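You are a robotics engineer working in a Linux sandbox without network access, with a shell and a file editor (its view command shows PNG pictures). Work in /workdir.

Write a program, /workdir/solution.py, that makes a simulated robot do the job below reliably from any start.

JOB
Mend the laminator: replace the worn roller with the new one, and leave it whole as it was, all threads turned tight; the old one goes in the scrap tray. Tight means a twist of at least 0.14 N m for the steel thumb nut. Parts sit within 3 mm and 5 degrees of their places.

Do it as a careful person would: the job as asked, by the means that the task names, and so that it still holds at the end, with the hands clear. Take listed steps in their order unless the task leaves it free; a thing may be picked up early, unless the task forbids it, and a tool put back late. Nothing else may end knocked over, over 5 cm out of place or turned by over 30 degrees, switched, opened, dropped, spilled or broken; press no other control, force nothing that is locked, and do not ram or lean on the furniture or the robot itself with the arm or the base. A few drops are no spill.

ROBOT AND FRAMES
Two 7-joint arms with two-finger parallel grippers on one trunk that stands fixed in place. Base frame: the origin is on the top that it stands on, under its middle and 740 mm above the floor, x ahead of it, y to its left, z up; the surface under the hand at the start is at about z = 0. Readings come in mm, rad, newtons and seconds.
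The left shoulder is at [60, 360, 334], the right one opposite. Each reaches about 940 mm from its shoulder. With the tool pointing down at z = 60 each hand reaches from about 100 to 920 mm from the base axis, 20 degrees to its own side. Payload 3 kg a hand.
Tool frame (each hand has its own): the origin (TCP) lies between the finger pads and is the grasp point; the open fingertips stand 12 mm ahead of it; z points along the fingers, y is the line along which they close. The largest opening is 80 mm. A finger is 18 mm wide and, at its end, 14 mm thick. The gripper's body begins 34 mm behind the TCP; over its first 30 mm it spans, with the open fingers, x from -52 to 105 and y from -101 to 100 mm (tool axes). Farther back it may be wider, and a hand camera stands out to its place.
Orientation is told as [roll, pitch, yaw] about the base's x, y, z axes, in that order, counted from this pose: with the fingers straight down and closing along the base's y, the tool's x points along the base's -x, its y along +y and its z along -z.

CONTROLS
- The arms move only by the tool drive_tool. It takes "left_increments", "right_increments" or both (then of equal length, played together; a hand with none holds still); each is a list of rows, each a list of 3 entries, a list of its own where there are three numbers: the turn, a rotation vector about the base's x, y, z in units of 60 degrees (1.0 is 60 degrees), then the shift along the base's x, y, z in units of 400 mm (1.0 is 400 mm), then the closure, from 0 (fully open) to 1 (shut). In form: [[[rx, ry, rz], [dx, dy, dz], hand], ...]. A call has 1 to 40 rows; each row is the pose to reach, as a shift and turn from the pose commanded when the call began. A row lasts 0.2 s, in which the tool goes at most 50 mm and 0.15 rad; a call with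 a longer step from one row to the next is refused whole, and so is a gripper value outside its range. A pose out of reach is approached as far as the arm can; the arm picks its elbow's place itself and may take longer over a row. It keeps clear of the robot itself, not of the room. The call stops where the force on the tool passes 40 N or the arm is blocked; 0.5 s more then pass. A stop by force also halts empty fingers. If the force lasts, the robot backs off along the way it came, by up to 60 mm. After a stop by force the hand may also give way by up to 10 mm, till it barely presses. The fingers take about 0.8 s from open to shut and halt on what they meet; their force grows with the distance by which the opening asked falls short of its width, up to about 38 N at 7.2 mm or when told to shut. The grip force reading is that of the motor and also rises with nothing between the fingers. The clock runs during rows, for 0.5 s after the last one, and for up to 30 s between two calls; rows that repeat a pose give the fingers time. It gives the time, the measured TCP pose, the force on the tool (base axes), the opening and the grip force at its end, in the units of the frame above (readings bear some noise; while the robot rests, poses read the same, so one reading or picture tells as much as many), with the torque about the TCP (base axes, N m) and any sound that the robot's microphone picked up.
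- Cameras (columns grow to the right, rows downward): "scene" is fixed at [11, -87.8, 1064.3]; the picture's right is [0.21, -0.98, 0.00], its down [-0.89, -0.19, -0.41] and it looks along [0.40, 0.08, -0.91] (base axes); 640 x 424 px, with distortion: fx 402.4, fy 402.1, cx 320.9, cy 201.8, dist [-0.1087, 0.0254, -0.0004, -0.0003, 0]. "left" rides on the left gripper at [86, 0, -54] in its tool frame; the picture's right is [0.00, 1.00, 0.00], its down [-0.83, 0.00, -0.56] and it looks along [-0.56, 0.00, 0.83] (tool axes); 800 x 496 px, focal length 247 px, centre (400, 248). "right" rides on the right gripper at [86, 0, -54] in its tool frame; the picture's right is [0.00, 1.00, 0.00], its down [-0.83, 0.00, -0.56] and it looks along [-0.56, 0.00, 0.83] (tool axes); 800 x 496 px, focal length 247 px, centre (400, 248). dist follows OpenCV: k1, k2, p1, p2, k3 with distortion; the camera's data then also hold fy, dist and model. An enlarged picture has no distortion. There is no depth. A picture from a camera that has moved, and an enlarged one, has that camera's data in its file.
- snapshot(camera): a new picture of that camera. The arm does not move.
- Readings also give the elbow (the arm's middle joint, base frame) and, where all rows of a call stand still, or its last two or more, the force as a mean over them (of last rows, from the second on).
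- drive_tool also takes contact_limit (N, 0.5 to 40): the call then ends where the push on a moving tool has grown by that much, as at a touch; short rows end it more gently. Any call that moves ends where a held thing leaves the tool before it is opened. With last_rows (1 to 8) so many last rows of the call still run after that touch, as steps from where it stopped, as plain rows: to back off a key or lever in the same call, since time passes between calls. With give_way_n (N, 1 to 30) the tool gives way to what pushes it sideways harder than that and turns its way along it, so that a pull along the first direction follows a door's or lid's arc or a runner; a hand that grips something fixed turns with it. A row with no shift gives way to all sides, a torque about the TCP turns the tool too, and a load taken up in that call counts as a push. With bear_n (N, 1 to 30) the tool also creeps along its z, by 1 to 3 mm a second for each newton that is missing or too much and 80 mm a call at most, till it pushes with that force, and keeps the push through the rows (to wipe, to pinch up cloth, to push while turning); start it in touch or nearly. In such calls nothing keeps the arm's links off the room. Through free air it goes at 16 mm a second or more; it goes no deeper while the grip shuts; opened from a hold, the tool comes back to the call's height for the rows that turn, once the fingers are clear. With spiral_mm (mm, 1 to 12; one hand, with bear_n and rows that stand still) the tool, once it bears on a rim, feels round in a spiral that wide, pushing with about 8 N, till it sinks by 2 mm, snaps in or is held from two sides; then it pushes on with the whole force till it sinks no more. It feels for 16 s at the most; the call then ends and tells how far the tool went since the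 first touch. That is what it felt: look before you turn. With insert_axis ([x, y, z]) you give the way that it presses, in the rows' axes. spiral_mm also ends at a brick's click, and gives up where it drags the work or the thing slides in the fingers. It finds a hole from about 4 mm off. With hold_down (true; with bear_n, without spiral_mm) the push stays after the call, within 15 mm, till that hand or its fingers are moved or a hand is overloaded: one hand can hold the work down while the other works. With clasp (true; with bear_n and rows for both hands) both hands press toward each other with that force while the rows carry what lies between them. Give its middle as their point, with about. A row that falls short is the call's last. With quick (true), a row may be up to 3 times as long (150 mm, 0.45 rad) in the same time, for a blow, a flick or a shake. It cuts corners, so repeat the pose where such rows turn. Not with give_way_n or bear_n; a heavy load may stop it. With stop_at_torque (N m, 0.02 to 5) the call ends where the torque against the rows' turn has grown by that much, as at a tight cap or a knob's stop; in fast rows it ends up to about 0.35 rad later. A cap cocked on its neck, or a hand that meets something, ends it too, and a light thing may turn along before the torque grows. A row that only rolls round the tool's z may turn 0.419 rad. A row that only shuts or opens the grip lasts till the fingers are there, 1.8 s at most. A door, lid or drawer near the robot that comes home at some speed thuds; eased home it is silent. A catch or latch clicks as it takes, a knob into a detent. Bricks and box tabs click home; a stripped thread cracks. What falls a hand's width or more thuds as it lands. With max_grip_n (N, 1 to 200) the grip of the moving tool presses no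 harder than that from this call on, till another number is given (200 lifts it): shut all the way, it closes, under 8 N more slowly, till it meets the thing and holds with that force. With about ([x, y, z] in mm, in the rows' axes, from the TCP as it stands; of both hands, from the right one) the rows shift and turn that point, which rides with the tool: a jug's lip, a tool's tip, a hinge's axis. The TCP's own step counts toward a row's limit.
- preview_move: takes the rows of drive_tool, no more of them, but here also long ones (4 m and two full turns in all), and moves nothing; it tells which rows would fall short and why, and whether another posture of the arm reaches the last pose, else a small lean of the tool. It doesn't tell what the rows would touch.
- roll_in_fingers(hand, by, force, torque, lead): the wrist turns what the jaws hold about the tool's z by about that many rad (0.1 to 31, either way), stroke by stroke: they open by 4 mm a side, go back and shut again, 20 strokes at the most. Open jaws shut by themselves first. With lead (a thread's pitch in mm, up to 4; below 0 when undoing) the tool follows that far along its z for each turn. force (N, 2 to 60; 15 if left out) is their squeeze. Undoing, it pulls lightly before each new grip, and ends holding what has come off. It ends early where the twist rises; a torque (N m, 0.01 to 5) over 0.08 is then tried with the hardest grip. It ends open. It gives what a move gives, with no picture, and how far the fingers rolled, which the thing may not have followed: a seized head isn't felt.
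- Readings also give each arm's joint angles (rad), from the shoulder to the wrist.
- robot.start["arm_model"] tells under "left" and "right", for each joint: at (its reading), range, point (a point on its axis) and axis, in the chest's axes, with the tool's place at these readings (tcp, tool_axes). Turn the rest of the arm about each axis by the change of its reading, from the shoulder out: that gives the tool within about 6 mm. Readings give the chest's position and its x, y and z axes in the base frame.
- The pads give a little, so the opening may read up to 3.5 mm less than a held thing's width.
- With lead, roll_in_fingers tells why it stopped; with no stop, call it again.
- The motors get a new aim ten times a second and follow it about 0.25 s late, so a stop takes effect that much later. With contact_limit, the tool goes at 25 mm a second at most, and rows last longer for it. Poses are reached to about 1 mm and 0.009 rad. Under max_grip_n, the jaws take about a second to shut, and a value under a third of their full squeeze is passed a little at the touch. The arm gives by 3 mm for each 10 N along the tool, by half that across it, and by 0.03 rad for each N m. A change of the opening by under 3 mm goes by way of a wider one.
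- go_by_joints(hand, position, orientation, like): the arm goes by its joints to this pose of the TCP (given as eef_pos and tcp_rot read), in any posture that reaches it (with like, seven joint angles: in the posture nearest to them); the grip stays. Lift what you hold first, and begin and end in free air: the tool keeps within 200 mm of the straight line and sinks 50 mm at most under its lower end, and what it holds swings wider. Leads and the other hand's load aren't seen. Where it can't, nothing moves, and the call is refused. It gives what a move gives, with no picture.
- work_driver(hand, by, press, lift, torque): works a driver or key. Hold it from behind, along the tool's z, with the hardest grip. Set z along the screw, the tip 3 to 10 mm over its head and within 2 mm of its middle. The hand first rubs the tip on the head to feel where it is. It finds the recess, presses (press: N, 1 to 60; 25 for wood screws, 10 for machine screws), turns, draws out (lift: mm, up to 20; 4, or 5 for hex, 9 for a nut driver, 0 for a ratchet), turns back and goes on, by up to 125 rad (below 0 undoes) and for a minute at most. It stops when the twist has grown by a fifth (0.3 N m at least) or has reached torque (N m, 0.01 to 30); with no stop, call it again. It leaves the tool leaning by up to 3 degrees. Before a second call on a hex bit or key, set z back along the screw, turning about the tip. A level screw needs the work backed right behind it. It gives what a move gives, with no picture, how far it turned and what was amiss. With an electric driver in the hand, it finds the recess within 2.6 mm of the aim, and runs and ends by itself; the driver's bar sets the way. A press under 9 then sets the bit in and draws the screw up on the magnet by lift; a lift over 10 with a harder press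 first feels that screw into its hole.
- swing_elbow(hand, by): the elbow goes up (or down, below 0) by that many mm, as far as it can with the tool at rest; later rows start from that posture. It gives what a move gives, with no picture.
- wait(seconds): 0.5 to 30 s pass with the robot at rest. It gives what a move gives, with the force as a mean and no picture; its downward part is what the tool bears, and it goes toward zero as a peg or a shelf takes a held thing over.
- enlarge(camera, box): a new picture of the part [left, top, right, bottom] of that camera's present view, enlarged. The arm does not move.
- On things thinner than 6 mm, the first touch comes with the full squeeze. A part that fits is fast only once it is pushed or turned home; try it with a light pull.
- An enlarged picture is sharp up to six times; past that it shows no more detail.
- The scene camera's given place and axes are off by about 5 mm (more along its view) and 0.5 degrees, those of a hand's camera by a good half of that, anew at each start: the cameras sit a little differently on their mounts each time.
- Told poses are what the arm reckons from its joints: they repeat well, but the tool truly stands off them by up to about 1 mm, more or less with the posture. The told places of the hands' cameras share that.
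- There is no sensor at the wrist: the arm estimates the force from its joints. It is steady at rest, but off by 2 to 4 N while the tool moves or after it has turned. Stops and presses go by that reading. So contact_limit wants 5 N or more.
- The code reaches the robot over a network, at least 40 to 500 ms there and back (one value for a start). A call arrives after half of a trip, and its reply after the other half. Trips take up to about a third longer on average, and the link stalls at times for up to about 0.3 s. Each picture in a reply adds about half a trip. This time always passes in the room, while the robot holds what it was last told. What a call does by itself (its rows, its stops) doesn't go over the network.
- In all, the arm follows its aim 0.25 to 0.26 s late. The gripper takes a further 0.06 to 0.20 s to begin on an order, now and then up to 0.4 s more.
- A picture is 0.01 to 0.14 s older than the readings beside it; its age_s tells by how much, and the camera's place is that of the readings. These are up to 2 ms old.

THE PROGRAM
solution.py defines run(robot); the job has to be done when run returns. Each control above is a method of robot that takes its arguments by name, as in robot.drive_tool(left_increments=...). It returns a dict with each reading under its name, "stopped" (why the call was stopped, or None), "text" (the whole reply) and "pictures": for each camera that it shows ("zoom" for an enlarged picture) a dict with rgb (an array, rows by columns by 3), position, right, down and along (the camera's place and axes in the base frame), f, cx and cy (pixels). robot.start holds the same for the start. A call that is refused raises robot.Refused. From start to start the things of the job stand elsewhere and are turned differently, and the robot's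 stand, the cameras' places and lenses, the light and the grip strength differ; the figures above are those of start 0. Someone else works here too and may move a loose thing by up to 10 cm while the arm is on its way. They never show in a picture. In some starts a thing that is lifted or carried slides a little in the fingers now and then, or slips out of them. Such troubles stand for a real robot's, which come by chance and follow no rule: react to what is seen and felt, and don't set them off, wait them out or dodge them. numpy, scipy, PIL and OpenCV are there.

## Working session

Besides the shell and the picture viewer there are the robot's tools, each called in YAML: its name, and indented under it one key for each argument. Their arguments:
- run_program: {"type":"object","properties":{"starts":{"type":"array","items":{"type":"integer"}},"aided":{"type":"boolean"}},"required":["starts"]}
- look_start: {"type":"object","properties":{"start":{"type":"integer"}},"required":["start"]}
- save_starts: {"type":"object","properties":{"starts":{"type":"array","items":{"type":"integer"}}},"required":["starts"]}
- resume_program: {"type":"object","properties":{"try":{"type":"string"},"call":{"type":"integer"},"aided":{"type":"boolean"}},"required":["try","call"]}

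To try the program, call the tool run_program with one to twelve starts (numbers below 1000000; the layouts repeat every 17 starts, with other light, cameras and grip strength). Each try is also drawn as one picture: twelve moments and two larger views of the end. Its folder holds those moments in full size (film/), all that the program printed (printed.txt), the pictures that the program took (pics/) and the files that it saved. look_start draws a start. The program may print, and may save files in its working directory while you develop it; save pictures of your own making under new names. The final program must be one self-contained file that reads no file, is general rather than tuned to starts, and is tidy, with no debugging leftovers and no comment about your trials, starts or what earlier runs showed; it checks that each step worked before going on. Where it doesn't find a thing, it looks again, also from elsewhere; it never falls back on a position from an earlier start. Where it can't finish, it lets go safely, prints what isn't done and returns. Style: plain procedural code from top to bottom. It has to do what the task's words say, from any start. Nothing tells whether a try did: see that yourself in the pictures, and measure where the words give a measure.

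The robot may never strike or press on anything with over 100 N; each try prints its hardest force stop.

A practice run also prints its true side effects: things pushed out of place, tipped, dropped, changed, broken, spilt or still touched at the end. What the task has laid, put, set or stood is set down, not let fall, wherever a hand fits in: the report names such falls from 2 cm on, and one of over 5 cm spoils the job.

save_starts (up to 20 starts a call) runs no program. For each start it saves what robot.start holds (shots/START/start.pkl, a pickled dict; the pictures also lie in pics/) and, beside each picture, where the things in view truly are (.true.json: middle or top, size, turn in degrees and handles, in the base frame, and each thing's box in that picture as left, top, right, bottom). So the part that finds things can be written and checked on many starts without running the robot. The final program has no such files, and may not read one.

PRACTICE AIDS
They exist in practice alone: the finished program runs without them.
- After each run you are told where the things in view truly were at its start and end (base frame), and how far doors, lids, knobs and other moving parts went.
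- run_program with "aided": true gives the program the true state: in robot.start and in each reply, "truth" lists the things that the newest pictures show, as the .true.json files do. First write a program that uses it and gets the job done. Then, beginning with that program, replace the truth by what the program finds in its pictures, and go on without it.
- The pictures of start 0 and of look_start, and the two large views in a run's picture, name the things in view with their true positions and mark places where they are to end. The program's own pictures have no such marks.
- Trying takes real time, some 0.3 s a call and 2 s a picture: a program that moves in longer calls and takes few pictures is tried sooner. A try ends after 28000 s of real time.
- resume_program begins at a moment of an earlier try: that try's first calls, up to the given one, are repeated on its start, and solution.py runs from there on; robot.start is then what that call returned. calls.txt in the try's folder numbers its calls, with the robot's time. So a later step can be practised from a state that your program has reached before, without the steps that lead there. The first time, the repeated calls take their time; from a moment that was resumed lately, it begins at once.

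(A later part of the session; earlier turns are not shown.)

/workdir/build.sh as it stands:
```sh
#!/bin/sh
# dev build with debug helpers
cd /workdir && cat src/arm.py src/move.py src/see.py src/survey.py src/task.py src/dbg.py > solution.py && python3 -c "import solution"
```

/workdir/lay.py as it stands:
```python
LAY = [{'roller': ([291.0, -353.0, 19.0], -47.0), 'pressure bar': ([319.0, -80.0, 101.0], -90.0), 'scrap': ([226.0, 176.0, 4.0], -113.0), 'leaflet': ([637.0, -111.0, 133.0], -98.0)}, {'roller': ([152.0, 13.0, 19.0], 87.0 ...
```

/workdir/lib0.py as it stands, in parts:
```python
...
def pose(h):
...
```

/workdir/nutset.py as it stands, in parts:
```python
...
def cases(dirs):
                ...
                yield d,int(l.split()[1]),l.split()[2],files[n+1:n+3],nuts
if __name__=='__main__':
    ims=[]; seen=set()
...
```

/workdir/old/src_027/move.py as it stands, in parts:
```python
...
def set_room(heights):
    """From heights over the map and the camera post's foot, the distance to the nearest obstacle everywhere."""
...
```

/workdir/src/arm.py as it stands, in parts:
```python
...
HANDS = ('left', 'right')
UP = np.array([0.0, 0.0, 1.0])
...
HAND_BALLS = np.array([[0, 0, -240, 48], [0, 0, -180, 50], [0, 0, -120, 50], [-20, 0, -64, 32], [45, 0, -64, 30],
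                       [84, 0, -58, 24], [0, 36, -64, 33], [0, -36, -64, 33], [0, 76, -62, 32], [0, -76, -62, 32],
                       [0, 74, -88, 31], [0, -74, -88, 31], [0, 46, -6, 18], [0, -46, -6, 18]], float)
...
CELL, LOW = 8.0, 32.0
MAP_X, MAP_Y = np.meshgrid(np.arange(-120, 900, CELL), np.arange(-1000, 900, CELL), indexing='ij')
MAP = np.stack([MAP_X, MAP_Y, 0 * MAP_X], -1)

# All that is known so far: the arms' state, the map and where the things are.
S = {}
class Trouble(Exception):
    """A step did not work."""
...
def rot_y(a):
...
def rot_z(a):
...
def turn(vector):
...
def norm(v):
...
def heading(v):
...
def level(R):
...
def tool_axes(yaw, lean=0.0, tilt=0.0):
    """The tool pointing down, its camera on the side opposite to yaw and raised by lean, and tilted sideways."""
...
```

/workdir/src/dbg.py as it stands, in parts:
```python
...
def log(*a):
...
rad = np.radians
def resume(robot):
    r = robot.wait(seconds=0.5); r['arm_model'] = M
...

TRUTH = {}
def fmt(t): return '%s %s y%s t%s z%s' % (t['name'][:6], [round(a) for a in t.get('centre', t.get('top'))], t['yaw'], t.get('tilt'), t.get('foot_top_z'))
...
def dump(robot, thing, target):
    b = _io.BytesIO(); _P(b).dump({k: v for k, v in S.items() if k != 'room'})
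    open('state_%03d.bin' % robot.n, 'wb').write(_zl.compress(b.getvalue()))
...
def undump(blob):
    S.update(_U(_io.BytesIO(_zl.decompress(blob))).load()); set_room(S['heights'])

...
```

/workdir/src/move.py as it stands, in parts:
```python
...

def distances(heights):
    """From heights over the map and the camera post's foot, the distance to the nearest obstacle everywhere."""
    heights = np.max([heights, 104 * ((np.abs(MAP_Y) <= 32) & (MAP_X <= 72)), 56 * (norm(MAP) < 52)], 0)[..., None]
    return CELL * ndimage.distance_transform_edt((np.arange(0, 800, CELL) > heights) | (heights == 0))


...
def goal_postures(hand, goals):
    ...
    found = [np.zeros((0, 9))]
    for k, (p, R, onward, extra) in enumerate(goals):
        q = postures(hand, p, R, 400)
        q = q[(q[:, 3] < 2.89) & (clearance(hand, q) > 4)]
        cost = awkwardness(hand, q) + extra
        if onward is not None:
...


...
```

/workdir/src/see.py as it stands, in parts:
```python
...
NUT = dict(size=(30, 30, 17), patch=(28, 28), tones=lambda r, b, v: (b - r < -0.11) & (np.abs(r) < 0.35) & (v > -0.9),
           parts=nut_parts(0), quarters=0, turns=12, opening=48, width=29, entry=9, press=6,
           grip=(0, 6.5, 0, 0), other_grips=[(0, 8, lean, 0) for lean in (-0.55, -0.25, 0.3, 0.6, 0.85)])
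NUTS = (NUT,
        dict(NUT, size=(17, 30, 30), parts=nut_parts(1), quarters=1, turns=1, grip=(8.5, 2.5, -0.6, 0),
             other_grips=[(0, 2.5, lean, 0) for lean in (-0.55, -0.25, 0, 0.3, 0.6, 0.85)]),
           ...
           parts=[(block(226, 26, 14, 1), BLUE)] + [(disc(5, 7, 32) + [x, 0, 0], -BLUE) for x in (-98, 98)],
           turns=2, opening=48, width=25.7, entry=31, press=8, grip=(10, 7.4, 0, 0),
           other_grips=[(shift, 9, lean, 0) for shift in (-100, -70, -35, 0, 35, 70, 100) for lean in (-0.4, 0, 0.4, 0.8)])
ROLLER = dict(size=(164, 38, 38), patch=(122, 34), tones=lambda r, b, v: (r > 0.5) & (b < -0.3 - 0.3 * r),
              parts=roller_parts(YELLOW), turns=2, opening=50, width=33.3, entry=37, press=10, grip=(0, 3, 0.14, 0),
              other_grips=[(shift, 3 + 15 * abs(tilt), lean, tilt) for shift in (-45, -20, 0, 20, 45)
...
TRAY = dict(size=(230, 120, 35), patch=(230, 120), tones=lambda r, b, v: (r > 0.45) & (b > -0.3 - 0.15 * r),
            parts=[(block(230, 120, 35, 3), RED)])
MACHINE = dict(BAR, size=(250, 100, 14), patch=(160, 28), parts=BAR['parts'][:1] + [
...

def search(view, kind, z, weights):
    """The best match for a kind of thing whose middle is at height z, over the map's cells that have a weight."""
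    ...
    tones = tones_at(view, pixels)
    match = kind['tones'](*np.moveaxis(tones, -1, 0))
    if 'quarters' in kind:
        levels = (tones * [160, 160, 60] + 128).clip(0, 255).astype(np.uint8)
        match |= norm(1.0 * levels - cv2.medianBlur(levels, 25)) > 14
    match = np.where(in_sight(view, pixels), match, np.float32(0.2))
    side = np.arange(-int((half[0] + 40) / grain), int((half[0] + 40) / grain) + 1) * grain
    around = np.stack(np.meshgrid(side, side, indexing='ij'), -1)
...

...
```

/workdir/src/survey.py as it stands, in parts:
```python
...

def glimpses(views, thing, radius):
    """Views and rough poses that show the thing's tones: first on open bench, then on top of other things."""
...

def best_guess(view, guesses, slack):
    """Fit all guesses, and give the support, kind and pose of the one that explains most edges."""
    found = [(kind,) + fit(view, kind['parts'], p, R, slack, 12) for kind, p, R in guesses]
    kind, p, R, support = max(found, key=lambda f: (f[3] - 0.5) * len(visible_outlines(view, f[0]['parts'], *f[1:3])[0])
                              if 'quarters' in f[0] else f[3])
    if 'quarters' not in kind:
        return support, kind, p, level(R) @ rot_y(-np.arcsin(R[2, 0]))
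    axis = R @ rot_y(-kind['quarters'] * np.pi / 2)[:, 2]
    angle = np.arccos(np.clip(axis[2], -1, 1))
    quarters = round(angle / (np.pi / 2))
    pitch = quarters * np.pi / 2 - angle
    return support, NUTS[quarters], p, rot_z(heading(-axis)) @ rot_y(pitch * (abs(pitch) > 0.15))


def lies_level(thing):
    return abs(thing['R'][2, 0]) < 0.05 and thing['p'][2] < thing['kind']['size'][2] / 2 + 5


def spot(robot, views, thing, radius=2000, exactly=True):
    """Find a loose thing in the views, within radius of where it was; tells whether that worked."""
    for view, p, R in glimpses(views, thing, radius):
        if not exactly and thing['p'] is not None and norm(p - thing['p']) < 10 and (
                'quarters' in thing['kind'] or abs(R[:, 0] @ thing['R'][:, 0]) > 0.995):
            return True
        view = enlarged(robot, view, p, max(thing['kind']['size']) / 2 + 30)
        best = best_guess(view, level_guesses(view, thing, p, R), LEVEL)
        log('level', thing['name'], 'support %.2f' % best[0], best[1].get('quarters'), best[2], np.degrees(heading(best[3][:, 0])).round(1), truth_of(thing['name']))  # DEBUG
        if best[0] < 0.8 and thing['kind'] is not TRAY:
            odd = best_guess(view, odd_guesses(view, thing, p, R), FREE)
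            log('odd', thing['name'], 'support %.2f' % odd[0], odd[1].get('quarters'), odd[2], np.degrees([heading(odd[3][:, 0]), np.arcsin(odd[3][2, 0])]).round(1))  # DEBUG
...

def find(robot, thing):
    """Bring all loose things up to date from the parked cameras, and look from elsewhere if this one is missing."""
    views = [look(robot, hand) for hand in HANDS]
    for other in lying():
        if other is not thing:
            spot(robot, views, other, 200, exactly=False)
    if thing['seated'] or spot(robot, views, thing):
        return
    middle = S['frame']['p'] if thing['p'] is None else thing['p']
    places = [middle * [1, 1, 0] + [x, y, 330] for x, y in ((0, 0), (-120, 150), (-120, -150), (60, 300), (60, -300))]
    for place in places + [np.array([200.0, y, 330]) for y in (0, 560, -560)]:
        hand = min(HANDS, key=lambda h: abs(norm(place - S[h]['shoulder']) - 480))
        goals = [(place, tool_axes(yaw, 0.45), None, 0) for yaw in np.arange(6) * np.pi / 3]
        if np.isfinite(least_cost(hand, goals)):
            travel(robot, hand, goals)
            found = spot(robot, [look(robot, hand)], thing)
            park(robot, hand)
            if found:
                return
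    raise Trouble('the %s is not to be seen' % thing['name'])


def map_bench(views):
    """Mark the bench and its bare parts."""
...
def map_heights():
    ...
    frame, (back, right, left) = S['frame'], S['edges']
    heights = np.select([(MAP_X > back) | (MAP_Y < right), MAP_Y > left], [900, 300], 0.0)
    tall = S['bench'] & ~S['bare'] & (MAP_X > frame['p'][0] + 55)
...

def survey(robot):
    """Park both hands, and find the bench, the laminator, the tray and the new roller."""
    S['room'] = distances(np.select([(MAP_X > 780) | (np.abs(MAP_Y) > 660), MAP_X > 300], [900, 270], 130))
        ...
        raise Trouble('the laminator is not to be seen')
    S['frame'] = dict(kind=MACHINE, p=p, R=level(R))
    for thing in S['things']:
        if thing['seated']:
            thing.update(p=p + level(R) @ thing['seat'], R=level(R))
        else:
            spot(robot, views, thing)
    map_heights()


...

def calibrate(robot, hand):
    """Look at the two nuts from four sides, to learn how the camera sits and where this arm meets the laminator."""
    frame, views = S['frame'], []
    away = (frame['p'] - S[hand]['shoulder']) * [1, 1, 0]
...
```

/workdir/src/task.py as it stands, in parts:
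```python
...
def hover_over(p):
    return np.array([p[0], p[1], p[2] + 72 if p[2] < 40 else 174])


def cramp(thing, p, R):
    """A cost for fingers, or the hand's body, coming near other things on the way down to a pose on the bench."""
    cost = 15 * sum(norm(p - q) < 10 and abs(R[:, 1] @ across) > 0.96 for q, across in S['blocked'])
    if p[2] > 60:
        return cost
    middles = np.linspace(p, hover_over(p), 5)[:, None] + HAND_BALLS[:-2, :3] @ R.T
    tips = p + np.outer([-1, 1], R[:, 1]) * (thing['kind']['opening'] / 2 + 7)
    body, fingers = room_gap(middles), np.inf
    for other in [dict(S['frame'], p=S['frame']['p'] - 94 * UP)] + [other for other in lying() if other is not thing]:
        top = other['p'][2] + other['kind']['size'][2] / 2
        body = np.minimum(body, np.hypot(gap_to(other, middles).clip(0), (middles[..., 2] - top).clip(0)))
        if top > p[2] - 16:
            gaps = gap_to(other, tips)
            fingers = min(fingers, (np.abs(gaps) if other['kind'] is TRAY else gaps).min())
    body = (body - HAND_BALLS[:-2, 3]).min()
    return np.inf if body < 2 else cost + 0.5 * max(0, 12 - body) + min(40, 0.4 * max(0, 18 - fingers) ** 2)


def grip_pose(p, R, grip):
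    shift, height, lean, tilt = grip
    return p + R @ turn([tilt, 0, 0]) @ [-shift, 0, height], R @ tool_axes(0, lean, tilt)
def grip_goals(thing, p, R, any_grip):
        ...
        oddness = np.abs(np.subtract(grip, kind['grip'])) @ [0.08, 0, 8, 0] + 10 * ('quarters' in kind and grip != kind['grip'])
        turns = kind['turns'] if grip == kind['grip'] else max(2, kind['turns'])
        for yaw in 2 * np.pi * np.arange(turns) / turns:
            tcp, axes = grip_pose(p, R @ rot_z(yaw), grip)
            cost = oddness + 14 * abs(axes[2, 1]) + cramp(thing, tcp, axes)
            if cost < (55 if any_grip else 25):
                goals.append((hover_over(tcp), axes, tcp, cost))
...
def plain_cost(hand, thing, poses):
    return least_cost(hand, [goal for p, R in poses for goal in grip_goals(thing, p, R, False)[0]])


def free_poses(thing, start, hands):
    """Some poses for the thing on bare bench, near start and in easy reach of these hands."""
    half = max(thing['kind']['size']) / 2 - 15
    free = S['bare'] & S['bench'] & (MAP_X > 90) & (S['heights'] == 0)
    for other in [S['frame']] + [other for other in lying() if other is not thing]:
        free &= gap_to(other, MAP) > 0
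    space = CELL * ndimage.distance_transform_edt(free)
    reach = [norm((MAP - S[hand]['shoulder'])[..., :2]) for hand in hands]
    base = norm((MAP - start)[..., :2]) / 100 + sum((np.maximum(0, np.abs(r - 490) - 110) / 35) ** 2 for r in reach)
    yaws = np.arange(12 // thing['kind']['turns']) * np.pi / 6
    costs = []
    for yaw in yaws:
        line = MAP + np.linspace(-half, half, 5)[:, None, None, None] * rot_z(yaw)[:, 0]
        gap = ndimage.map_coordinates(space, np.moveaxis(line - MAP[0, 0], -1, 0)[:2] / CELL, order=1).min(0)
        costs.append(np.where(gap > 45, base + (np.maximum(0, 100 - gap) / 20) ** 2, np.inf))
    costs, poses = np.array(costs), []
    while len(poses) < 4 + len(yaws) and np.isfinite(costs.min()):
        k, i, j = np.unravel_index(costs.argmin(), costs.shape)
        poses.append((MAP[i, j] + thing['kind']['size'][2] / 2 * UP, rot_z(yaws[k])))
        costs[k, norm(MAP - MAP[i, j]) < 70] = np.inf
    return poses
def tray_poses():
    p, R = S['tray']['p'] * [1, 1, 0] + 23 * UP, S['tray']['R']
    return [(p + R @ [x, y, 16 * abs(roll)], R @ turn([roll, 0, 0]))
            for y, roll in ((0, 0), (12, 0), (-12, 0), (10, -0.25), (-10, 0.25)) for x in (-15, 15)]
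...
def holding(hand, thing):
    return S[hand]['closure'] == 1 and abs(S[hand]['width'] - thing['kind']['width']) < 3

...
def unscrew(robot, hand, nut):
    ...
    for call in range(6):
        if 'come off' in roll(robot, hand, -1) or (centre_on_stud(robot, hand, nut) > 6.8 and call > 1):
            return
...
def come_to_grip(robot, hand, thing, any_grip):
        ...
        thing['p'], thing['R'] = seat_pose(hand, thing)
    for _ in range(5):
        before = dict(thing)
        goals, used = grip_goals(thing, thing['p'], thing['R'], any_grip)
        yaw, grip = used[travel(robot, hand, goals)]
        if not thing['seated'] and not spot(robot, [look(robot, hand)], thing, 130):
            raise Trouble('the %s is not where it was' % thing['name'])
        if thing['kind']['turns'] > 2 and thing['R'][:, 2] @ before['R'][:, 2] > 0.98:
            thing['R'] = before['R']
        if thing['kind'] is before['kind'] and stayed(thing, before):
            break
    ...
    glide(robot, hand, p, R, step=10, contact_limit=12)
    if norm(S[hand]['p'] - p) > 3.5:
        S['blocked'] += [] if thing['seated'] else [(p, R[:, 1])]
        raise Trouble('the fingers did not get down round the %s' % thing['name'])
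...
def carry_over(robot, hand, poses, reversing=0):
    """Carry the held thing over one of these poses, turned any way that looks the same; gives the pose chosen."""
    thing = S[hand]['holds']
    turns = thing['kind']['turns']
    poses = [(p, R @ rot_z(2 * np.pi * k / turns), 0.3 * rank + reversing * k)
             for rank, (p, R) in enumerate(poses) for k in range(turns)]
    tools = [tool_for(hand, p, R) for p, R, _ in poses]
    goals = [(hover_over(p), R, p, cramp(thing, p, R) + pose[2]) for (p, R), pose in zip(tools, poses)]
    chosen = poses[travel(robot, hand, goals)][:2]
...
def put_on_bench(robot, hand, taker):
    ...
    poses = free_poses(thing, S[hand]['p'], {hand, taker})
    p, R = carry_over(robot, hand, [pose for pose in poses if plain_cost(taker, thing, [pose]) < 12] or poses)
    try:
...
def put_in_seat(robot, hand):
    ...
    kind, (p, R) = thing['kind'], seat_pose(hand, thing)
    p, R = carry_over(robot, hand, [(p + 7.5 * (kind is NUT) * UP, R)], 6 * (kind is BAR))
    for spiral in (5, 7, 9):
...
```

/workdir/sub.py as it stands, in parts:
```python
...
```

```bash
cd /workdir && python3 - <<'E'
from sub import *
swap('src/survey.py','glimpses','''
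def open_bench(view, thing):
    """The map's cells where only this thing may lie, and that nothing tall hides from a view."""
    rays = [(MAP + (view['eye'] - MAP) * z / view['eye'][2], z) for z in np.arange(0, min(280, view['eye'][2]), 20)]
    others = [S['frame']] + [other for other in lying() if other is not thing and other['kind'] is not TRAY]
    return np.all([read_map(S['heights'], ray) <= z for ray, z in rays] + [gap_to(other, MAP) > 8 for other in others], 0)


def glimpses(views, thing, radius):
    """Views and rough poses that show the thing's tones: first on open bench, then on top of other things."""
    kind, weights = thing['kind'], 1.0 * S['bench']
    low = last = kind['size'][2] / 2
    if thing['p'] is not None:
        far, last = norm((MAP - thing['p'])[..., :2]), thing['p'][2]
        weights *= (far < radius) * (1 - 0.15 * np.minimum(far / 150, 1))
    dull = last < low + 5 and (kind is WORN or 'quarters' in kind)
    clear = [open_bench(view, thing) if dull else 1 for view in views]
    on_top, anywhere = [gap_to(S['frame'], MAP) < 20] * len(views), [1] * len(views)
    untried = [weights.copy() for _ in views]
    for z, where in ((last, clear), (low + 100, on_top), (low, clear), (low, anywhere), (low + 100, on_top),
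                     (low + 35, anywhere), (low, anywhere)):
        found = [search(view, kind, z, left * cells) for view, left, cells in zip(views, untried, where)]
        for k in np.argsort([-score for score, _, _ in found]):
            score, p, R = found[k]
            if score > 0.2:
                untried[k] *= norm((MAP - p)[..., :2]) > 24
                log('glimpse', thing['name'], views[k]['hand'], 'score %.2f' % score, p, np.degrees(heading(R[:, 0])).round())  # DEBUG
                yield views[k], p, R
''')
swap('src/survey.py','best_guess','''
def best_guess(view, guesses, slack):
    """Fit all guesses, and give the support, kind and pose of the one that explains most edges."""
    found = [(kind,) + fit(view, kind['parts'], p, R, slack, 12) for kind, p, R in guesses]
    kind, p, R, support = max(found, key=lambda f: (f[3] - 0.5) * len(visible_outlines(view, f[0]['parts'], *f[1:3])[0])
                              if 'quarters' in f[0] else f[3])
    if 'quarters' not in kind:
        return support, kind, p, level(R) @ rot_y(-np.arcsin(R[2, 0]))
    axis = R @ rot_y(-kind['quarters'] * np.pi / 2)[:, 2]
    angle = np.arccos(np.clip(axis[2], -1, 1))
    quarters = round(angle / (np.pi / 2))
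    pitch = quarters * np.pi / 2 - angle
    pitch *= abs(pitch) > 0.15
    return support, NUTS[quarters], p, rot_z(heading(-axis)) @ rot_y(pitch) if pitch or quarters == 1 else S['frame']['R']


def best_pose(view, thing, p, R):
    """Support, kind and pose for a thing glimpsed towards p; poses that clutter easily mimics count for less."""
    best = best_guess(view, level_guesses(view, thing, p, R), LEVEL)
    log('level', thing['name'], 'support %.2f' % best[0], best[1].get('quarters'), best[2], np.degrees(heading(best[3][:, 0])).round(1), truth_of(thing['name']))  # DEBUG
    support, kind, place, axes = best
    if support < 0.8 and kind is not TRAY:
        odd = best_guess(view, odd_guesses(view, thing, p, R), FREE)
        log('odd', thing['name'], 'support %.2f' % odd[0], odd[1].get('quarters'), odd[2], np.degrees([heading(odd[3][:, 0]), np.arcsin(odd[3][2, 0])]).round(1))  # DEBUG
        if odd[0] - 0.08 > support and -6 < odd[2][2] - odd[1]['size'][2] / 2 < 135:
            support, kind, place, axes = odd[0] - 0.08, *odd[1:]
    cluttered = kind is NUTS[1] and not read_map(1.0 * open_bench(view, thing), place) > 0.5
    return support - 0.08 * cluttered, kind, place, axes
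''')
swap('src/survey.py','spot','''
def spot(robot, views, thing, radius=2000, least=0.6):
    """Find a loose thing in the views, within radius of where it was; tells whether that worked."""
    alike = [other for other in S['things'] if other is not thing and other['p'] is not None
             and other['kind']['width'] == thing['kind']['width']]
    best = None
    for view, p, R in glimpses(views, thing, radius):
        view = enlarged(robot, view, p, max(thing['kind']['size']) / 2 + 30)
        support, kind, p, R = best_pose(view, thing, p, R)
        if support > least and all(norm(towards(view, p, other['p'][2]) - other['p']) > 16 or
                                   abs(p[2] - other['p'][2]) > 25 for other in alike):
            least, best = support, (view, kind, p, R)
            if support > 0.8:
                break
    if best is None:
        log('no spot', thing['name'], truth_of(thing['name']))  # DEBUG
        return False
    view, kind, p, R = best
    reverse = kind['turns'] == 2 and R[:, 0] @ thing['R'][:, 0] < 0
    thing.update(kind=kind, p=p, R=R @ rot_z(np.pi * reverse))
    for nut in [thing] + alike if kind is NUT and p[2] > 100 else []:
        stud = S['frame']['p'] + S['frame']['R'] @ nut['seat'] + 6 * UP
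        if not nut['seated'] and not thing['seated'] and norm(towards(view, p, stud[2]) - stud) < 8:
            thing['seat'], nut['seat'] = nut['seat'], thing['seat']
            thing.update(seated=True, p=stud)
    return True


def seems_unmoved(views, thing):
    for _, p, R in glimpses(views, thing, 200):
        return norm(p - thing['p']) < 10 and ('quarters' in thing['kind'] or abs(R[:, 0] @ thing['R'][:, 0]) > 0.995)
''')
swap('src/survey.py','find','''
def find(robot, thing):
    """Bring all loose things up to date from the parked cameras, and look from elsewhere if this one is missing."""
    views = [look(robot, hand) for hand in HANDS]
    for other in lying():
        if other is not thing and not seems_unmoved(views, other):
            spot(robot, views, other, 200, 0.8 if 'quarters' in other['kind'] else 0.6)
    middle = S['frame']['p'] if thing['p'] is None else thing['p']
    places = [middle * [1, 1, 0] + [x, y, 330] for x, y in ((0, 0), (-120, 150), (-120, -150), (60, 300), (60, -300))]
    for least in (0.8, 0.66) if 'quarters' in thing['kind'] else (0.6, 0.5):
        if thing['seated'] or spot(robot, views, thing, least=least):
            return
        for place in places + [np.array([200.0, y, 330]) for y in (0, 560, -560)]:
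            hand = min(HANDS, key=lambda h: abs(norm(place - S[h]['shoulder']) - 480))
            goals = [(place, tool_axes(yaw, 0.45), None, 0) for yaw in np.arange(6) * np.pi / 3]
            if np.isfinite(least_cost(hand, goals)):
                travel(robot, hand, goals)
                found = spot(robot, [look(robot, hand)], thing, least=least)
                park(robot, hand)
                if found:
                    return
    raise Trouble('the %s is not to be seen' % thing['name'])
''')
sub('src/survey.py',('''    S['frame'] = dict(kind=MACHINE, p=p, R=level(R))
    for thing in S['things']:
        if thing['seated']:
            thing.update(p=p + level(R) @ thing['seat'], R=level(R))
        else:
            spot(robot, views, thing)
    map_heights()
''','''    map_all(robot, dict(kind=MACHINE, p=p, R=level(R)))
'''),
('''def survey(robot):
    """Park both hands, and find the bench, the laminator, the tray and the new roller."""''','''def map_all(robot, frame):
    """With the laminator at this pose, map the bench and the things on it from the parked cameras."""
    S['frame'], views = frame, [look(robot, hand) for hand in HANDS]
    map_bench(views)
    for thing in S['things']:
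        if thing['seated']:
            thing.update(p=frame['p'] + frame['R'] @ thing['seat'], R=frame['R'])
        else:
            spot(robot, views, thing)
    map_heights()


def survey(robot):
    """Park both hands, find the laminator and make a first map."""'''))
sub('src/see.py',("parts=[(block(230, 120, 35, 3), RED)])","parts=[(block(230, 120, 35, 3), RED)], turns=2, width=120)"))
swap('src/task.py','cramp','''
def cramp(thing, p, R):
    """A cost for the fingers, or the hand's body, coming near other things at a pose in which they hold the thing."""
    frame, half = S['frame'], thing['kind']['opening'] / 2
    if norm(p - frame['p'] - frame['R'] @ thing['seat']) < 22:
        return 0.0
    own = np.r_[HAND_BALLS[:-2], [[0, side * y, z, r] for y, z, r in ((half + 7, 3, 9), (half + 17, -20, 15)) for side in (-1, 1)]]
    middles = p + own[:, :3] @ R.T
    boxes = [dict(kind=dict(size=size), p=frame['p'] * [1, 1, 0] + frame['R'] @ [x, 0, size[2] / 2], R=frame['R'])
             for x, size in FRAME_BOXES]
    gaps = read_map(S['surroundings'], middles)
    for box in boxes + [other for other in S['things'] if other is not thing and other['p'] is not None]:
        beside = gap_to(box, middles)
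        above = middles[:, 2] - box['p'][2] - box['kind']['size'][2] / 2
        gaps = np.minimum(gaps, np.hypot(beside if box['kind'] is TRAY else beside.clip(0), above.clip(0)))
    gaps -= own[:, 3]
    body, fingers = gaps[:-4].min(), gaps[-4:].min()
    blocked = sum(norm(p - q) < 10 and R[:, 2] @ axes[:, 2] > 0.98 and abs(R[:, 1] @ axes[:, 1]) > 0.96 for q, axes in S['blocked'])
    return np.inf if body < 0 else 15 * blocked + 0.04 * max(0, 18 - body) ** 2 + min(40, 0.4 * max(0, 8 - fingers) ** 2)
''')
sub('src/task.py',
 ("    return np.array([p[0], p[1], p[2] + 72 if p[2] < 40 else 174])","    return np.array([p[0], p[1], p[2] + 72 if p[2] < 40 and gap_to(S['frame'], p) > 75 else 174])"),
 ("[(p, R[:, 1])]","[(p, R)]"),
 ("""    if norm(S[hand]['p'] - p) > 3.5:
        S['blocked']""","""    if norm(S[hand]['p'] - p) > (3.5 if grip == thing['kind']['grip'] else 5.5):
        S['blocked']"""),
 ("""        if 'come off' in roll(robot, hand, -1) or (centre_on_stud(robot, hand, nut) > 6.8 and call > 1):""",
  """        stopped = roll(robot, hand, -1)
        if 'come off' in stopped or (centre_on_stud(robot, hand, nut) > 6.8 and (stopped or call > 2)):"""),
 ("""        if thing['kind']['turns'] > 2 and thing['R'][:, 2] @ before['R'][:, 2] > 0.98:
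            thing['R'] = before['R']
        if thing['kind'] is before['kind'] and""","""        if thing['kind']['turns'] > 2 and thing['R'][:, 2] @ before['R'][:, 2] > 0.98:
            thing['R'] = before['R']
        if thing['kind'] is before['kind'] and thing['seated'] == before['seated'] and"""),
 ("""    if thing['seated']:
        thing['p'], thing['R'] = seat_pose(hand, thing)
    for _ in range(5):
        before""","""    for _ in range(5):
        if thing['seated']:
            thing['p'], thing['R'] = seat_pose(hand, thing)
        before"""),
 ("""            calibrate(robot, hand)
""","""            calibrate(robot, hand)
        map_all(robot, S['left']['frame'])
"""),
 ("""    poses = [(p, R @ rot_z(2 * np.pi * k / turns), 0.3 * rank + reversing * k)
             for rank, (p, R) in enumerate(poses) for k in range(turns)]""","""    poses = [(p, R @ rot_z(2 * np.pi * k / turns), cost + reversing * k) for p, R, cost in poses for k in range(turns)]"""),
 ('"""Carry the held thing over one of these poses, turned any way that looks the same; gives the pose chosen."""','"""Carry the held thing over one of these poses with costs, turned any way that looks the same; gives the one chosen."""'),
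 ("goals = [(hover_over(p), R, p, cramp(thing, p, R) + pose[2]) for (p, R), pose in zip(tools, poses)]","goals = [(hover_over(p), R, p, cramp(thing, p, R) + pose[2]) for (p, R), pose in zip(tools, poses)]"),
 ("[(p + 7.5 * (kind is NUT) * UP, R)]","[(p + 7.5 * (kind is NUT) * UP, R, 0)]"),
 ("""    return [(p + R @ [x, y, 16 * abs(roll)], R @ turn([roll, 0, 0]))""","""    return [(p + R @ [x, y, 16 * abs(roll)], R @ turn([roll, 0, 0]), 0.08 * abs(y) + 5 * abs(roll))"""),
 ("for p, R in poses for goal in grip_goals","for p, R, *_ in poses for goal in grip_goals"),
 ("""    p, R = carry_over(robot, hand, [pose for pose in poses if plain_cost(taker, thing, [pose]) < 12] or poses)""",
  """    p, R = carry_over(robot, hand, [(p, R, cost + min(25, plain_cost(taker, thing, [(p, R)]))) for p, R, cost in poses])"""),
)
swap('src/task.py','free_poses','''
def free_poses(thing, start, hands):
    """Poses with costs for the thing on bare bench, near start and in easy reach of these hands."""
    kind = thing['kind']
    half = max(kind['size']) / 2 - 15
    free = S['bare'] & S['bench'] & (MAP_X > 90) & (S['heights'] == 0)
    for other in [S['frame']] + [other for other in lying() if other is not thing]:
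        free &= gap_to(other, MAP) > 0
    space = CELL * ndimage.distance_transform_edt(free)
    reach = [norm((MAP - S[hand]['shoulder'])[..., :2]) for hand in hands]
    base = norm((MAP - start)[..., :2]) / 100 + sum((np.maximum(0, np.abs(r - 490) - 110) / 35) ** 2 for r in reach)
    turnings = [rot_z(k * np.pi / 6) for k in range(12 // kind['turns'])]
    gaps = np.array([read_map(space, MAP + np.linspace(-half, half, 5)[:, None, None, None] * R[:, 0]).min(0) for R in turnings])
    costs, poses = np.where(gaps > 45, base + (np.maximum(0, 110 - gaps) / 22) ** 2, np.inf), []
    while len(poses) < 10 + 7 * len(turnings) and np.isfinite(costs.min()):
        k, i, j = np.unravel_index(costs.argmin(), costs.shape)
        poses.append((MAP[i, j] + kind['size'][2] / 2 * UP, turnings[k], costs[k, i, j]))
        costs[k, norm(MAP - MAP[i, j]) < 70] = np.inf
    return [(p, R, cost - poses[0][2]) for p, R, cost in poses]
''')
sub('src/move.py',("""    for k, (p, R, onward, extra) in enumerate(goals):
""","""    for k, (p, R, onward, extra) in enumerate(goals):
        if extra > 60:
            continue
"""))
s=open('src/dbg.py').read()
a=s.index('def resume(robot)'); b=s.index("TRUTH = {}")
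s=s[:a]+s[b:]
s=s.replace("if k != 'room'}","if k not in ('room', 'surroundings')}").replace("; set_room(S['heights'])","""
    S['frame'] = S['left']['frame']; S['room'] = distances(S['heights']); S['surroundings'] = distances(S['heights'] * (gap_to(S['frame'], MAP) > 15))""")
open('src/dbg.py','w').write(s)
E
./build.sh; cat > t30.py <<'E'
from tl import *
import sys
# which places near the laminator allow a grip?
s=int(sys.argv[1]); d=f'runs/027_start{s}'; n=int([l for l in open(d+'/log.txt') if l.startswith('BRING')][0].split()[1]); state(d,n); S['blocked']=[]
F=S['frame']; print(F['p'],LAY[s]['leaflet'])
for t in S['things']:
    if t['seated']: t['p']=F['p']+F['R']@t['seat']
thing('new')['p']=None; S['tray']['p']=None
def row(t,kind,R):
    t['kind']=kind; t['seated']=False; out=[]
    for y in (0,60,110,150):
        line=''
        for x in (-130,-100,-72,72,100,130):
            t['p']=F['p']*[1,1,0]+[x,y,kind['size'][2]/2]; t['R']=R
            g=grip_goals(t,t['p'],R,True)[0]; g=sorted(g,key=lambda g:g[3])[:25]
            line+='%4.0f'%min(least_cost(h,g) for h in HANDS)
        out.append(line)
    t['p']=None
    return ' |'.join(out)
t=thing('first'); print('nut  ',row(t,NUT,F['R'])); print('head ',row(t,NUTS[2],F['R']))
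for a in (0,45,90): print('rim%2d'%a,row(t,NUTS[1],rot_z(rad(a))))
thing('second')['p']=None
for a in (90,75): print('bar%2d'%a,row(thing('bar'),BAR,rot_z(rad(a))))
for a in (90,75): print('rol%2d'%a,row(thing('new'),ROLLER,rot_z(rad(a))))
E
python3 t30.py 5 & python3 t30.py 11 > o11.txt; wait; cat o11.txt
```

```text
[ 319.41 -129.8   101.  ] ([557.0, -131.0, 133.0], -94.0)
nut      1   3  13 inf inf inf |   2  17  26 inf inf inf |   3   4  27 inf  10 inf |   3   4  10   9   3  17
head     6  14  15 inf inf inf |   4  14  12 inf inf inf |   5   7  18 inf  25 inf |   1   3   3  22  18  18
rim 0    6  15  15 inf inf inf |  16  14  12 inf inf inf |  19  20  19 inf inf inf |  15  19  19  22  18  18
rim45   18  16 inf inf inf inf |  16   8 inf inf inf inf |  18  10 inf inf inf inf |  15  11 inf  27 inf inf
rim90   23 inf inf inf inf inf |  10 inf inf inf inf inf |  21  26 inf inf inf inf |  13  15  16 inf inf inf
bar90   10 inf inf inf inf inf |  12  12  12 inf inf inf |   8   9   9  21 inf inf |   5   4   4  13  12  15
bar75    6 inf inf inf inf inf |   4  17  18 inf inf inf |   8   8   8 inf inf inf |   5   6   6  18 inf inf
rol90    6 inf inf inf inf inf |   7  18 inf inf inf inf |   8   7   8  14 inf inf |   5   4   5  12  20 inf
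rol75    5  17 inf inf inf inf |   5  14 inf inf inf inf |   9  10  12  15 inf inf |   4   4   6   9  20 inf
[ 318.74 -129.79  101.  ] ([620.0, -61.0, 133.0], -97.0)
nut      1   3  13  13   4   3 |   2  14  26  21   2   1 |   3   4  26  18   2   0 |   3   4   9   9   2   0
head     6  14  15  14  18  18 |   4  14  12  11  13  16 |   6   7  19   7   5  15 |   1   3   3   1   3  11
rim 0    6  15  15  15  19  18 |  17  14  12  17  18  19 |  19  20  19  14  18  19 |  15  20  19  13  17  15
rim45   19  17 inf inf  22  24 |  17   8 inf inf  15  23 |  18  10 inf  53  13  18 |  15  10 inf  13  13  17
rim90   23 inf inf inf inf inf |  10 inf inf inf inf inf |  21  26 inf inf  26 inf |  13  15  16  16  16 inf
bar90   10 inf inf inf  31 inf |  13  12  12  12  10  24 |   9   9   9   8   7  15 |   5   4   5   5   3  12
bar75    6 inf inf  20 inf inf |   4  18  18   9  14 inf |   8   8   8   7   4 inf |   5   6   6   5   2 inf
rol90    6 inf inf inf inf inf |   7  18 inf inf  17  19 |   8   7   8   8   5   8 |   5   4   5   4   2   5
rol75    5  18 inf inf inf inf |   5  15 inf  18  13  16 |   9  10  12   8   4   6 |   4   4   6   4   1   4
```

```bash
cd /workdir && python3 - <<'E'
from sub import *
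sub('src/see.py',
 ("opening=48, width=29, entry=9","opening=48, widths=(26, 32), entry=9"),
 ("quarters=1, turns=1, grip=","quarters=1, turns=1, widths=(13, 34), grip="),
 ("opening=48, width=25.7,","opening=48, widths=(22.7, 28.7),"),
 ("opening=50, width=33.3,","opening=50, widths=(30.3, 36.3),"),
 (", turns=2, width=120)",", turns=2)"),
 ("for shift in (-100, -70, -35, 0, 35, 70, 100) for lean in (-0.4, 0, 0.4, 0.8)","for shift in (-102, -70, -35, 0, 35, 70, 102) for lean in (-0.4, 0, 0.45, 0.9)"),
 ("for lean in (-0.55, -0.25, 0.3, 0.6, 0.85)]","for lean in (-0.55, -0.25, 0.15, 0.3, 0.6, 0.85)]"),
)
sub('src/survey.py',("other['kind']['width'] == thing['kind']['width']","other['kind']['patch'] == thing['kind']['patch']"))
sub('src/task.py',
 ("    return S[hand]['closure'] == 1 and abs(S[hand]['width'] - thing['kind']['width']) < 3","    least, most = thing['kind']['widths']\n    return S[hand]['closure'] == 1 and least < S[hand]['width'] < most"),
 ("""        turns = kind['turns'] if grip == kind['grip'] else max(2, kind['turns'])
""","""        turns = 12 if 'quarters' in kind and grip != kind['grip'] else kind['turns']
"""),
 ("""            cost = oddness + 14 * abs(axes[2, 1]) + cramp(thing, tcp, axes)
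""","""            askew = kind is NUTS[1] and 3 * abs(np.sin(yaw)) + 9 * abs(np.sin(2 * yaw))
            cost = oddness + askew + 14 * abs(axes[2, 1]) + cramp(thing, tcp, axes)
"""),
 ("(np.maximum(0, 110 - gaps) / 22)","(np.maximum(0, 120 - gaps) / 25)"))
E
./build.sh; sed -i "s/^for a in (90,75): print('rol/thing('worn')['p']=None\nfor a in (90,75): print('rol/; /^t=thing('first'); print/s/; print('nut.*//" t30.py; python3 t30.py 11 > o11.txt &
cat > t31.py <<'E'
from tl import *
import nutset, tl
class Fake:
    def __init__(s,cs): s.cs=cs
    def enlarge(s,camera,box):
        c=s.cs[camera]; k=800/(box[2]-box[0])
        M=np.array([[k,0,-k*box[0]],[0,k,-k*box[1]]])
        return dict(pictures=dict(zoom=dict(c,rgb=cv2.warpAffine(c['rgb'],M,(800,496),flags=cv2.INTER_CUBIC),f=c['f']*k,cx=(c['cx']-box[0])*k,cy=(c['cy']-box[1])*k)))
if __name__=='__main__':
  seen=set()
  for d,n,name,fs,nuts in nutset.cases(sorted(glob.glob(sys.argv[1]))):
    state(d,n); t=thing(name)
    if t['seated']: continue
    o=thing('second' if name=='first' else 'first')
    T=[x for x in nuts if norm(x[:3]-o['p'])>15] if o['p'] is not None else nuts
    if not T: continue
    T=T[0]; key=(d,tuple((T[:3]/10).round()))
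    if key in seen: continue
    seen.add(key)
    cs={h:load(f) for h,f in zip(HANDS,fs)}; vs=[view_of(cs[h],h) for h in HANDS]
    t['p']=None; t0=time.time()
    G=[(v['hand'],p) for v,p,R in glimpses(vs,t,2000)]
    hit=[i for i,(h,p) in enumerate(G) if norm(towards(vs[HANDS.index(h)],p,T[2])-T[:3])<16]
    print(d[14:],n,T[[0,1,2,4]],'glimpses',len(G),'hits',hit,'%.1fs'%(time.time()-t0))
E
python3 t31.py 'runs/027_start*'; wait; cat o11.txt
```

```text
0 80 [148.  36.   9. 180.] glimpses 14 hits [0, 7, 10] 0.6s
0 112 [384. 144.   9. 180.] glimpses 14 hits [0, 1, 2, 10] 0.6s
0 166 [449. 176.  15.  90.] glimpses 14 hits [12, 13] 0.7s
1 81 [319. 168. 124.   0.] glimpses 14 hits [] 0.7s
1 189 [319. -28. 124.   0.] glimpses 14 hits [] 0.7s
1 598 [ 386. -153.    9.    0.] glimpses 14 hits [0, 1, 2, 10] 0.6s
1 641 [ 280. -154.    9.    0.] glimpses 14 hits [0, 1, 2, 10] 0.7s
1 670 [206. -36.   9.   0.] glimpses 14 hits [0, 1, 10, 11] 0.7s
10 75 [392. -26.   9.   0.] glimpses 14 hits [8] 0.8s
11 78 [319. -32. 124.   0.] glimpses 14 hits [] 0.8s
2 99 [319.  68. 124.   0.] glimpses 14 hits [] 0.8s
2 246 [ 531. -214.    9.  180.] glimpses 14 hits [0] 0.7s
2 276 [ 491. -349.   15.   90.] glimpses 14 hits [5] 0.7s
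2 563 [ 416. -257.    9.    0.] glimpses 14 hits [0, 1, 10] 0.7s
2 589 [ 417. -251.    9.    0.] glimpses 14 hits [0, 1, 10] 0.7s
2 633 [ 488. -354.    9.    0.] glimpses 14 hits [0, 1, 10] 1.0s
3 80 [412.  57.   9. 180.] glimpses 14 hits [0, 1, 10] 0.8s
3 111 [393. 138.  15.  90.] glimpses 14 hits [0, 1, 10] 0.7s
4 107 [279. 154.   9. 180.] glimpses 14 hits [0, 1, 10] 0.7s
4 164 [410. 226.  15.  90.] glimpses 14 hits [] 0.6s
5 110 [ 398. -268.    9.  180.] glimpses 14 hits [0, 1, 9, 11] 0.7s
6 83 [190. 172.   9.   0.] glimpses 14 hits [0, 1, 11] 0.8s
6 120 [ 270. -138.   15.   90.] glimpses 14 hits [] 0.6s
8 78 [319. 168. 124.   0.] glimpses 14 hits [2, 7] 0.6s
8 221 [ 238. -149.    9.    0.] glimpses 14 hits [0, 1, 2, 11] 0.6s
8 440 [185. 152.   9.   0.] glimpses 14 hits [0, 1, 11] 0.8s
8 468 [171. 155.   9.   0.] glimpses 14 hits [0, 1, 11] 0.8s
9 106 [ 503. -183.    9.  180.] glimpses 14 hits [5] 0.8s
[ 318.74 -129.79  101.  ] ([620.0, -61.0, 133.0], -97.0)
rim 0    6  15  15  15  19  18 |  17  14  12  17  18  19 |  19  20  19  14  18  19 |  15  18  19  13  17  15
rim45   19  17  45  39  22  22 |  17   8  48  37  15  20 |  18  10  38  31  13  18 |  15  10  24  13  13  17
rim90   20  21  21  18  22  21 |  10  27  26  20  21  22 |  21  23  29  17  21  22 |  13  15  16  16  16  18
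bar90   10  28 inf inf  29 inf |  12  13  11  12  10  24 |   9   9   9   8   7  15 |   5   4   5   5   3  12
bar75    6 inf inf  24 inf inf |   4  14  14  10  14 inf |   8   8   8   7   4 inf |   5   6   6   5   2 inf
rol90    2   8   7   6 inf inf |   6  11  11   9  17  19 |   8   7   8   8   5   8 |   5   4   5   4   2   5
rol75    2   8   7   5 inf inf |   4  12   9  18  13  16 |   9  10  12   8   4   6 |   4   4   6   4   1   4
```

```bash
cd /workdir && ./build.sh && grep -c "widths" src/see.py src/task.py && cat > t32.py <<'E'
from tl import *
import nutset
def log(*a): print('   ',*[str(x)[:60] for x in a[2:5]])
want={('0',166),('4',164),('6',120),('2',276),('9',106),('10',75),('1',81)}
ims=[]
for d,n,name,fs,nuts in nutset.cases(sorted(glob.glob('runs/027_start*'))):
    if (d[14:],n) not in want: continue
    state(d,n); t=thing(name); o=thing('second' if name=='first' else 'first')
    T=[x for x in nuts if norm(x[:3]-o['p'])>15][0]
    vs=[view_of(load(f),h) for h,f in zip(HANDS,fs)]; t['p']=None
    w=1.0*(norm((MAP-T[:3])[...,:2])<14)
    print(d[14:],n,T[:3],'bench',read_map(1.0*S['bench'],T[:3]),'open',[read_map(1.0*open_bench(v,t),T[:3]) for v in vs],'score here',[round(search(v,NUT,max(8.5,T[2]-8),w)[0],2) for v in vs],'best open',[(round(s,2),p[:2].round()) for s,p,_ in [search(v,NUT,8.5,1.0*S['bench']*open_bench(v,t)) for v in vs]])
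E
sed -i "s/read_map(1.0\*S\['bench'\],T\[:3\])/read_map(1.0*S['bench'],T[None,:3])/; s/open_bench(v,t),T\[:3\])/open_bench(v,t),T[None,:3])/" t32.py; python3 t32.py
```

```text
src/see.py:4
src/task.py:1
0 166 [449. 176.  15.] bench [1.] open [array([1.]), array([1.])] score here [np.float64(0.64), np.float64(0.73)] best open [(np.float64(0.71), array([181.,  61.])), (np.float64(0.74), array([299., 267.]))]
1 81 [319. 168. 124.] bench [1.] open [array([0.]), array([0.])] score here [np.float64(0.2), np.float64(0.57)] best open [(np.float64(0.74), array([141., 219.])), (np.float64(0.75), array([317., 384.]))]
10 75 [392. -26.   9.] bench [1.] open [array([1.]), array([1.])] score here [np.float64(0.6), np.float64(0.7)] best open [(np.float64(0.81), array([ 307., -501.])), (np.float64(0.81), array([360., 272.]))]
2 276 [ 491. -349.   15.] bench [1.] open [array([1.]), array([1.])] score here [np.float64(0.74), np.float64(0.55)] best open [(np.float64(0.75), array([336., 248.])), (np.float64(0.8), array([133., 211.]))]
4 164 [410. 226.  15.] bench [1.] open [array([1.]), array([1.])] score here [np.float64(0.48), np.float64(0.59)] best open [(np.float64(0.76), array([96., 13.])), (np.float64(0.82), array([203., 245.]))]
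6 120 [ 270. -138.   15.] bench [1.] open [array([0.]), array([1.])] score here [np.float64(0.52), np.float64(0.45)] best open [(np.float64(0.71), array([344., 453.])), (np.float64(0.91), array([248., 453.]))]
9 106 [ 503. -183.    9.] bench [1.] open [array([1.]), array([1.])] score here [np.float64(0.69), np.float64(0.64)] best open [(np.float64(0.75), array([211., -83.])), (np.float64(0.84), array([259., 165.]))]
```

```bash
cd /workdir && python3 - <<'E'
from sub import *
sub('src/see.py',("""    match = kind['tones'](*np.moveaxis(tones, -1, 0))
    if 'quarters' in kind:
        levels = (tones * [160, 160, 60] + 128).clip(0, 255).astype(np.uint8)
        match |= norm(1.0 * levels - cv2.medianBlur(levels, 25)) > 14
    match = np.where(in_sight(view, pixels), match, np.float32(0.2))
""","""    match = specks(tones) if kind is NUTS[1] else kind['tones'](*np.moveaxis(tones, -1, 0))
    match = np.where(in_sight(view, pixels), match, np.float32(0.2))
"""),
("def search(view","""def specks(tones):
    \"\"\"Where small greyish things stand out from the bench round them.\"\"\"
    levels = (tones * [160, 160, 60] + 128).clip(0, 255).astype(np.uint8)
    around = cv2.medianBlur(levels, 25) - 128.0
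    return ((norm(levels - 128.0 - around) > 12) & (np.abs(tones[..., 0]) < 0.35) & (tones[..., 1] - tones[..., 0] < 0.05)
            & (np.abs(around[..., 1] - around[..., 0]) < 18))


def search(view"""))
sub('src/arm.py',("MAP = np.stack([MAP_X, MAP_Y, 0 * MAP_X], -1)\n","""MAP = np.stack([MAP_X, MAP_Y, 0 * MAP_X], -1)
POST_FOOT = np.maximum(104 * ((np.abs(MAP_Y) <= 32) & (MAP_X <= 72)), 56 * (np.hypot(MAP_X, MAP_Y) < 52))
"""))
swap('src/move.py','distances','''
def distances(heights):
    """From heights over the map, the distance to the nearest obstacle everywhere above it."""
    return CELL * ndimage.distance_transform_edt((np.arange(0, 800, CELL) > heights[..., None]) | (heights[..., None] == 0))
''')
sub('src/survey.py',("MAP_Y > left], [900, 300], 0.0)","MAP_Y > left], [900.0, 300.0], POST_FOOT)"),
("""    for z, where in ((last, clear), (low + 100, on_top), (low, clear), (low, anywhere), (low + 100, on_top),
                     (low + 35, anywhere), (low, anywhere)):
        found = [search(view, kind, z, left * cells)""","""    plain, faint = NUTS[:2] if 'quarters' in kind else (kind, kind)
    for looks, z, where in ((kind, last, clear), (plain, low + 108, on_top), (faint, low, clear), (plain, low, clear),
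                            (faint, low, clear), (plain, low, anywhere), (plain, low + 90, on_top),
                            (plain, low + 35, anywhere), (faint, low, anywhere)):
        found = [search(view, looks, z, left * cells)"""),
("not read_map(1.0 * open_bench(view, thing), place) > 0.5","read_map(1.0 * open_bench(view, thing), place[None])[0] < 0.5"))
sub('src/dbg.py',("S['frame'] = S['left']['frame']; S['room']","S['heights'] = np.maximum(S['heights'], POST_FOOT); S['frame'] = S['left']['frame']; S['room']"))
E
./build.sh; python3 t31.py 'runs/027_start*' | cut -c1-90 | grep -v "hits \[0"; sed -i 's/search(v,NUT,max/search(v,NUTS[1],max/; s/search(v,NUT,8.5/search(v,NUTS[1],12/' t32.py; python3 t32.py | sed 's/np.float64//g; s/array//g'
```

```text
1 81 [319. 168. 124.   0.] glimpses 18 hits [2, 10, 14] 0.5s
1 189 [319. -28. 124.   0.] glimpses 18 hits [] 0.5s
2 99 [319.  68. 124.   0.] glimpses 18 hits [11, 13] 0.5s
4 164 [410. 226.  15.  90.] glimpses 18 hits [4] 0.6s
6 120 [ 270. -138.   15.   90.] glimpses 18 hits [12, 14, 17] 0.5s
8 78 [319. 168. 124.   0.] glimpses 18 hits [1, 2, 14] 0.5s
0 166 [449. 176.  15.] bench [1.] open [([1.]), ([1.])] score here [(0.66), (0.79)] best open [((0.68), ([ 339., -429.])), ((0.79), ([451., 168.]))]
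1 81 [319. 168. 124.] bench [1.] open [([0.]), ([0.])] score here [(-0.0), (0.14)] best open [((0.62), ([ -56., -101.])), ((0.68), ([355., -61.]))]
10 75 [392. -26.   9.] bench [1.] open [([1.]), ([1.])] score here [(0.86), (0.85)] best open [((0.87), ([395., -19.])), ((0.84), ([392., -29.]))]
2 276 [ 491. -349.   15.] bench [1.] open [([1.]), ([1.])] score here [(0.83), (0.63)] best open [((0.83), ([ 488., -344.])), ((0.63), ([ 491., -349.]))]
4 164 [410. 226.  15.] bench [1.] open [([1.]), ([1.])] score here [(0.55), (0.64)] best open [((0.59), ([ 149., -261.])), ((0.74), ([ 165., -253.]))]
6 120 [ 270. -138.   15.] bench [1.] open [([0.]), ([1.])] score here [(0.86), (0.53)] best open [((0.68), ([ -59., -101.])), ((0.67), ([197., 147.]))]
9 106 [ 503. -183.    9.] bench [1.] open [([1.]), ([1.])] score here [(0.89), (0.84)] best open [((0.87), ([ 499., -171.])), ((0.8), ([ 499., -187.]))]
```

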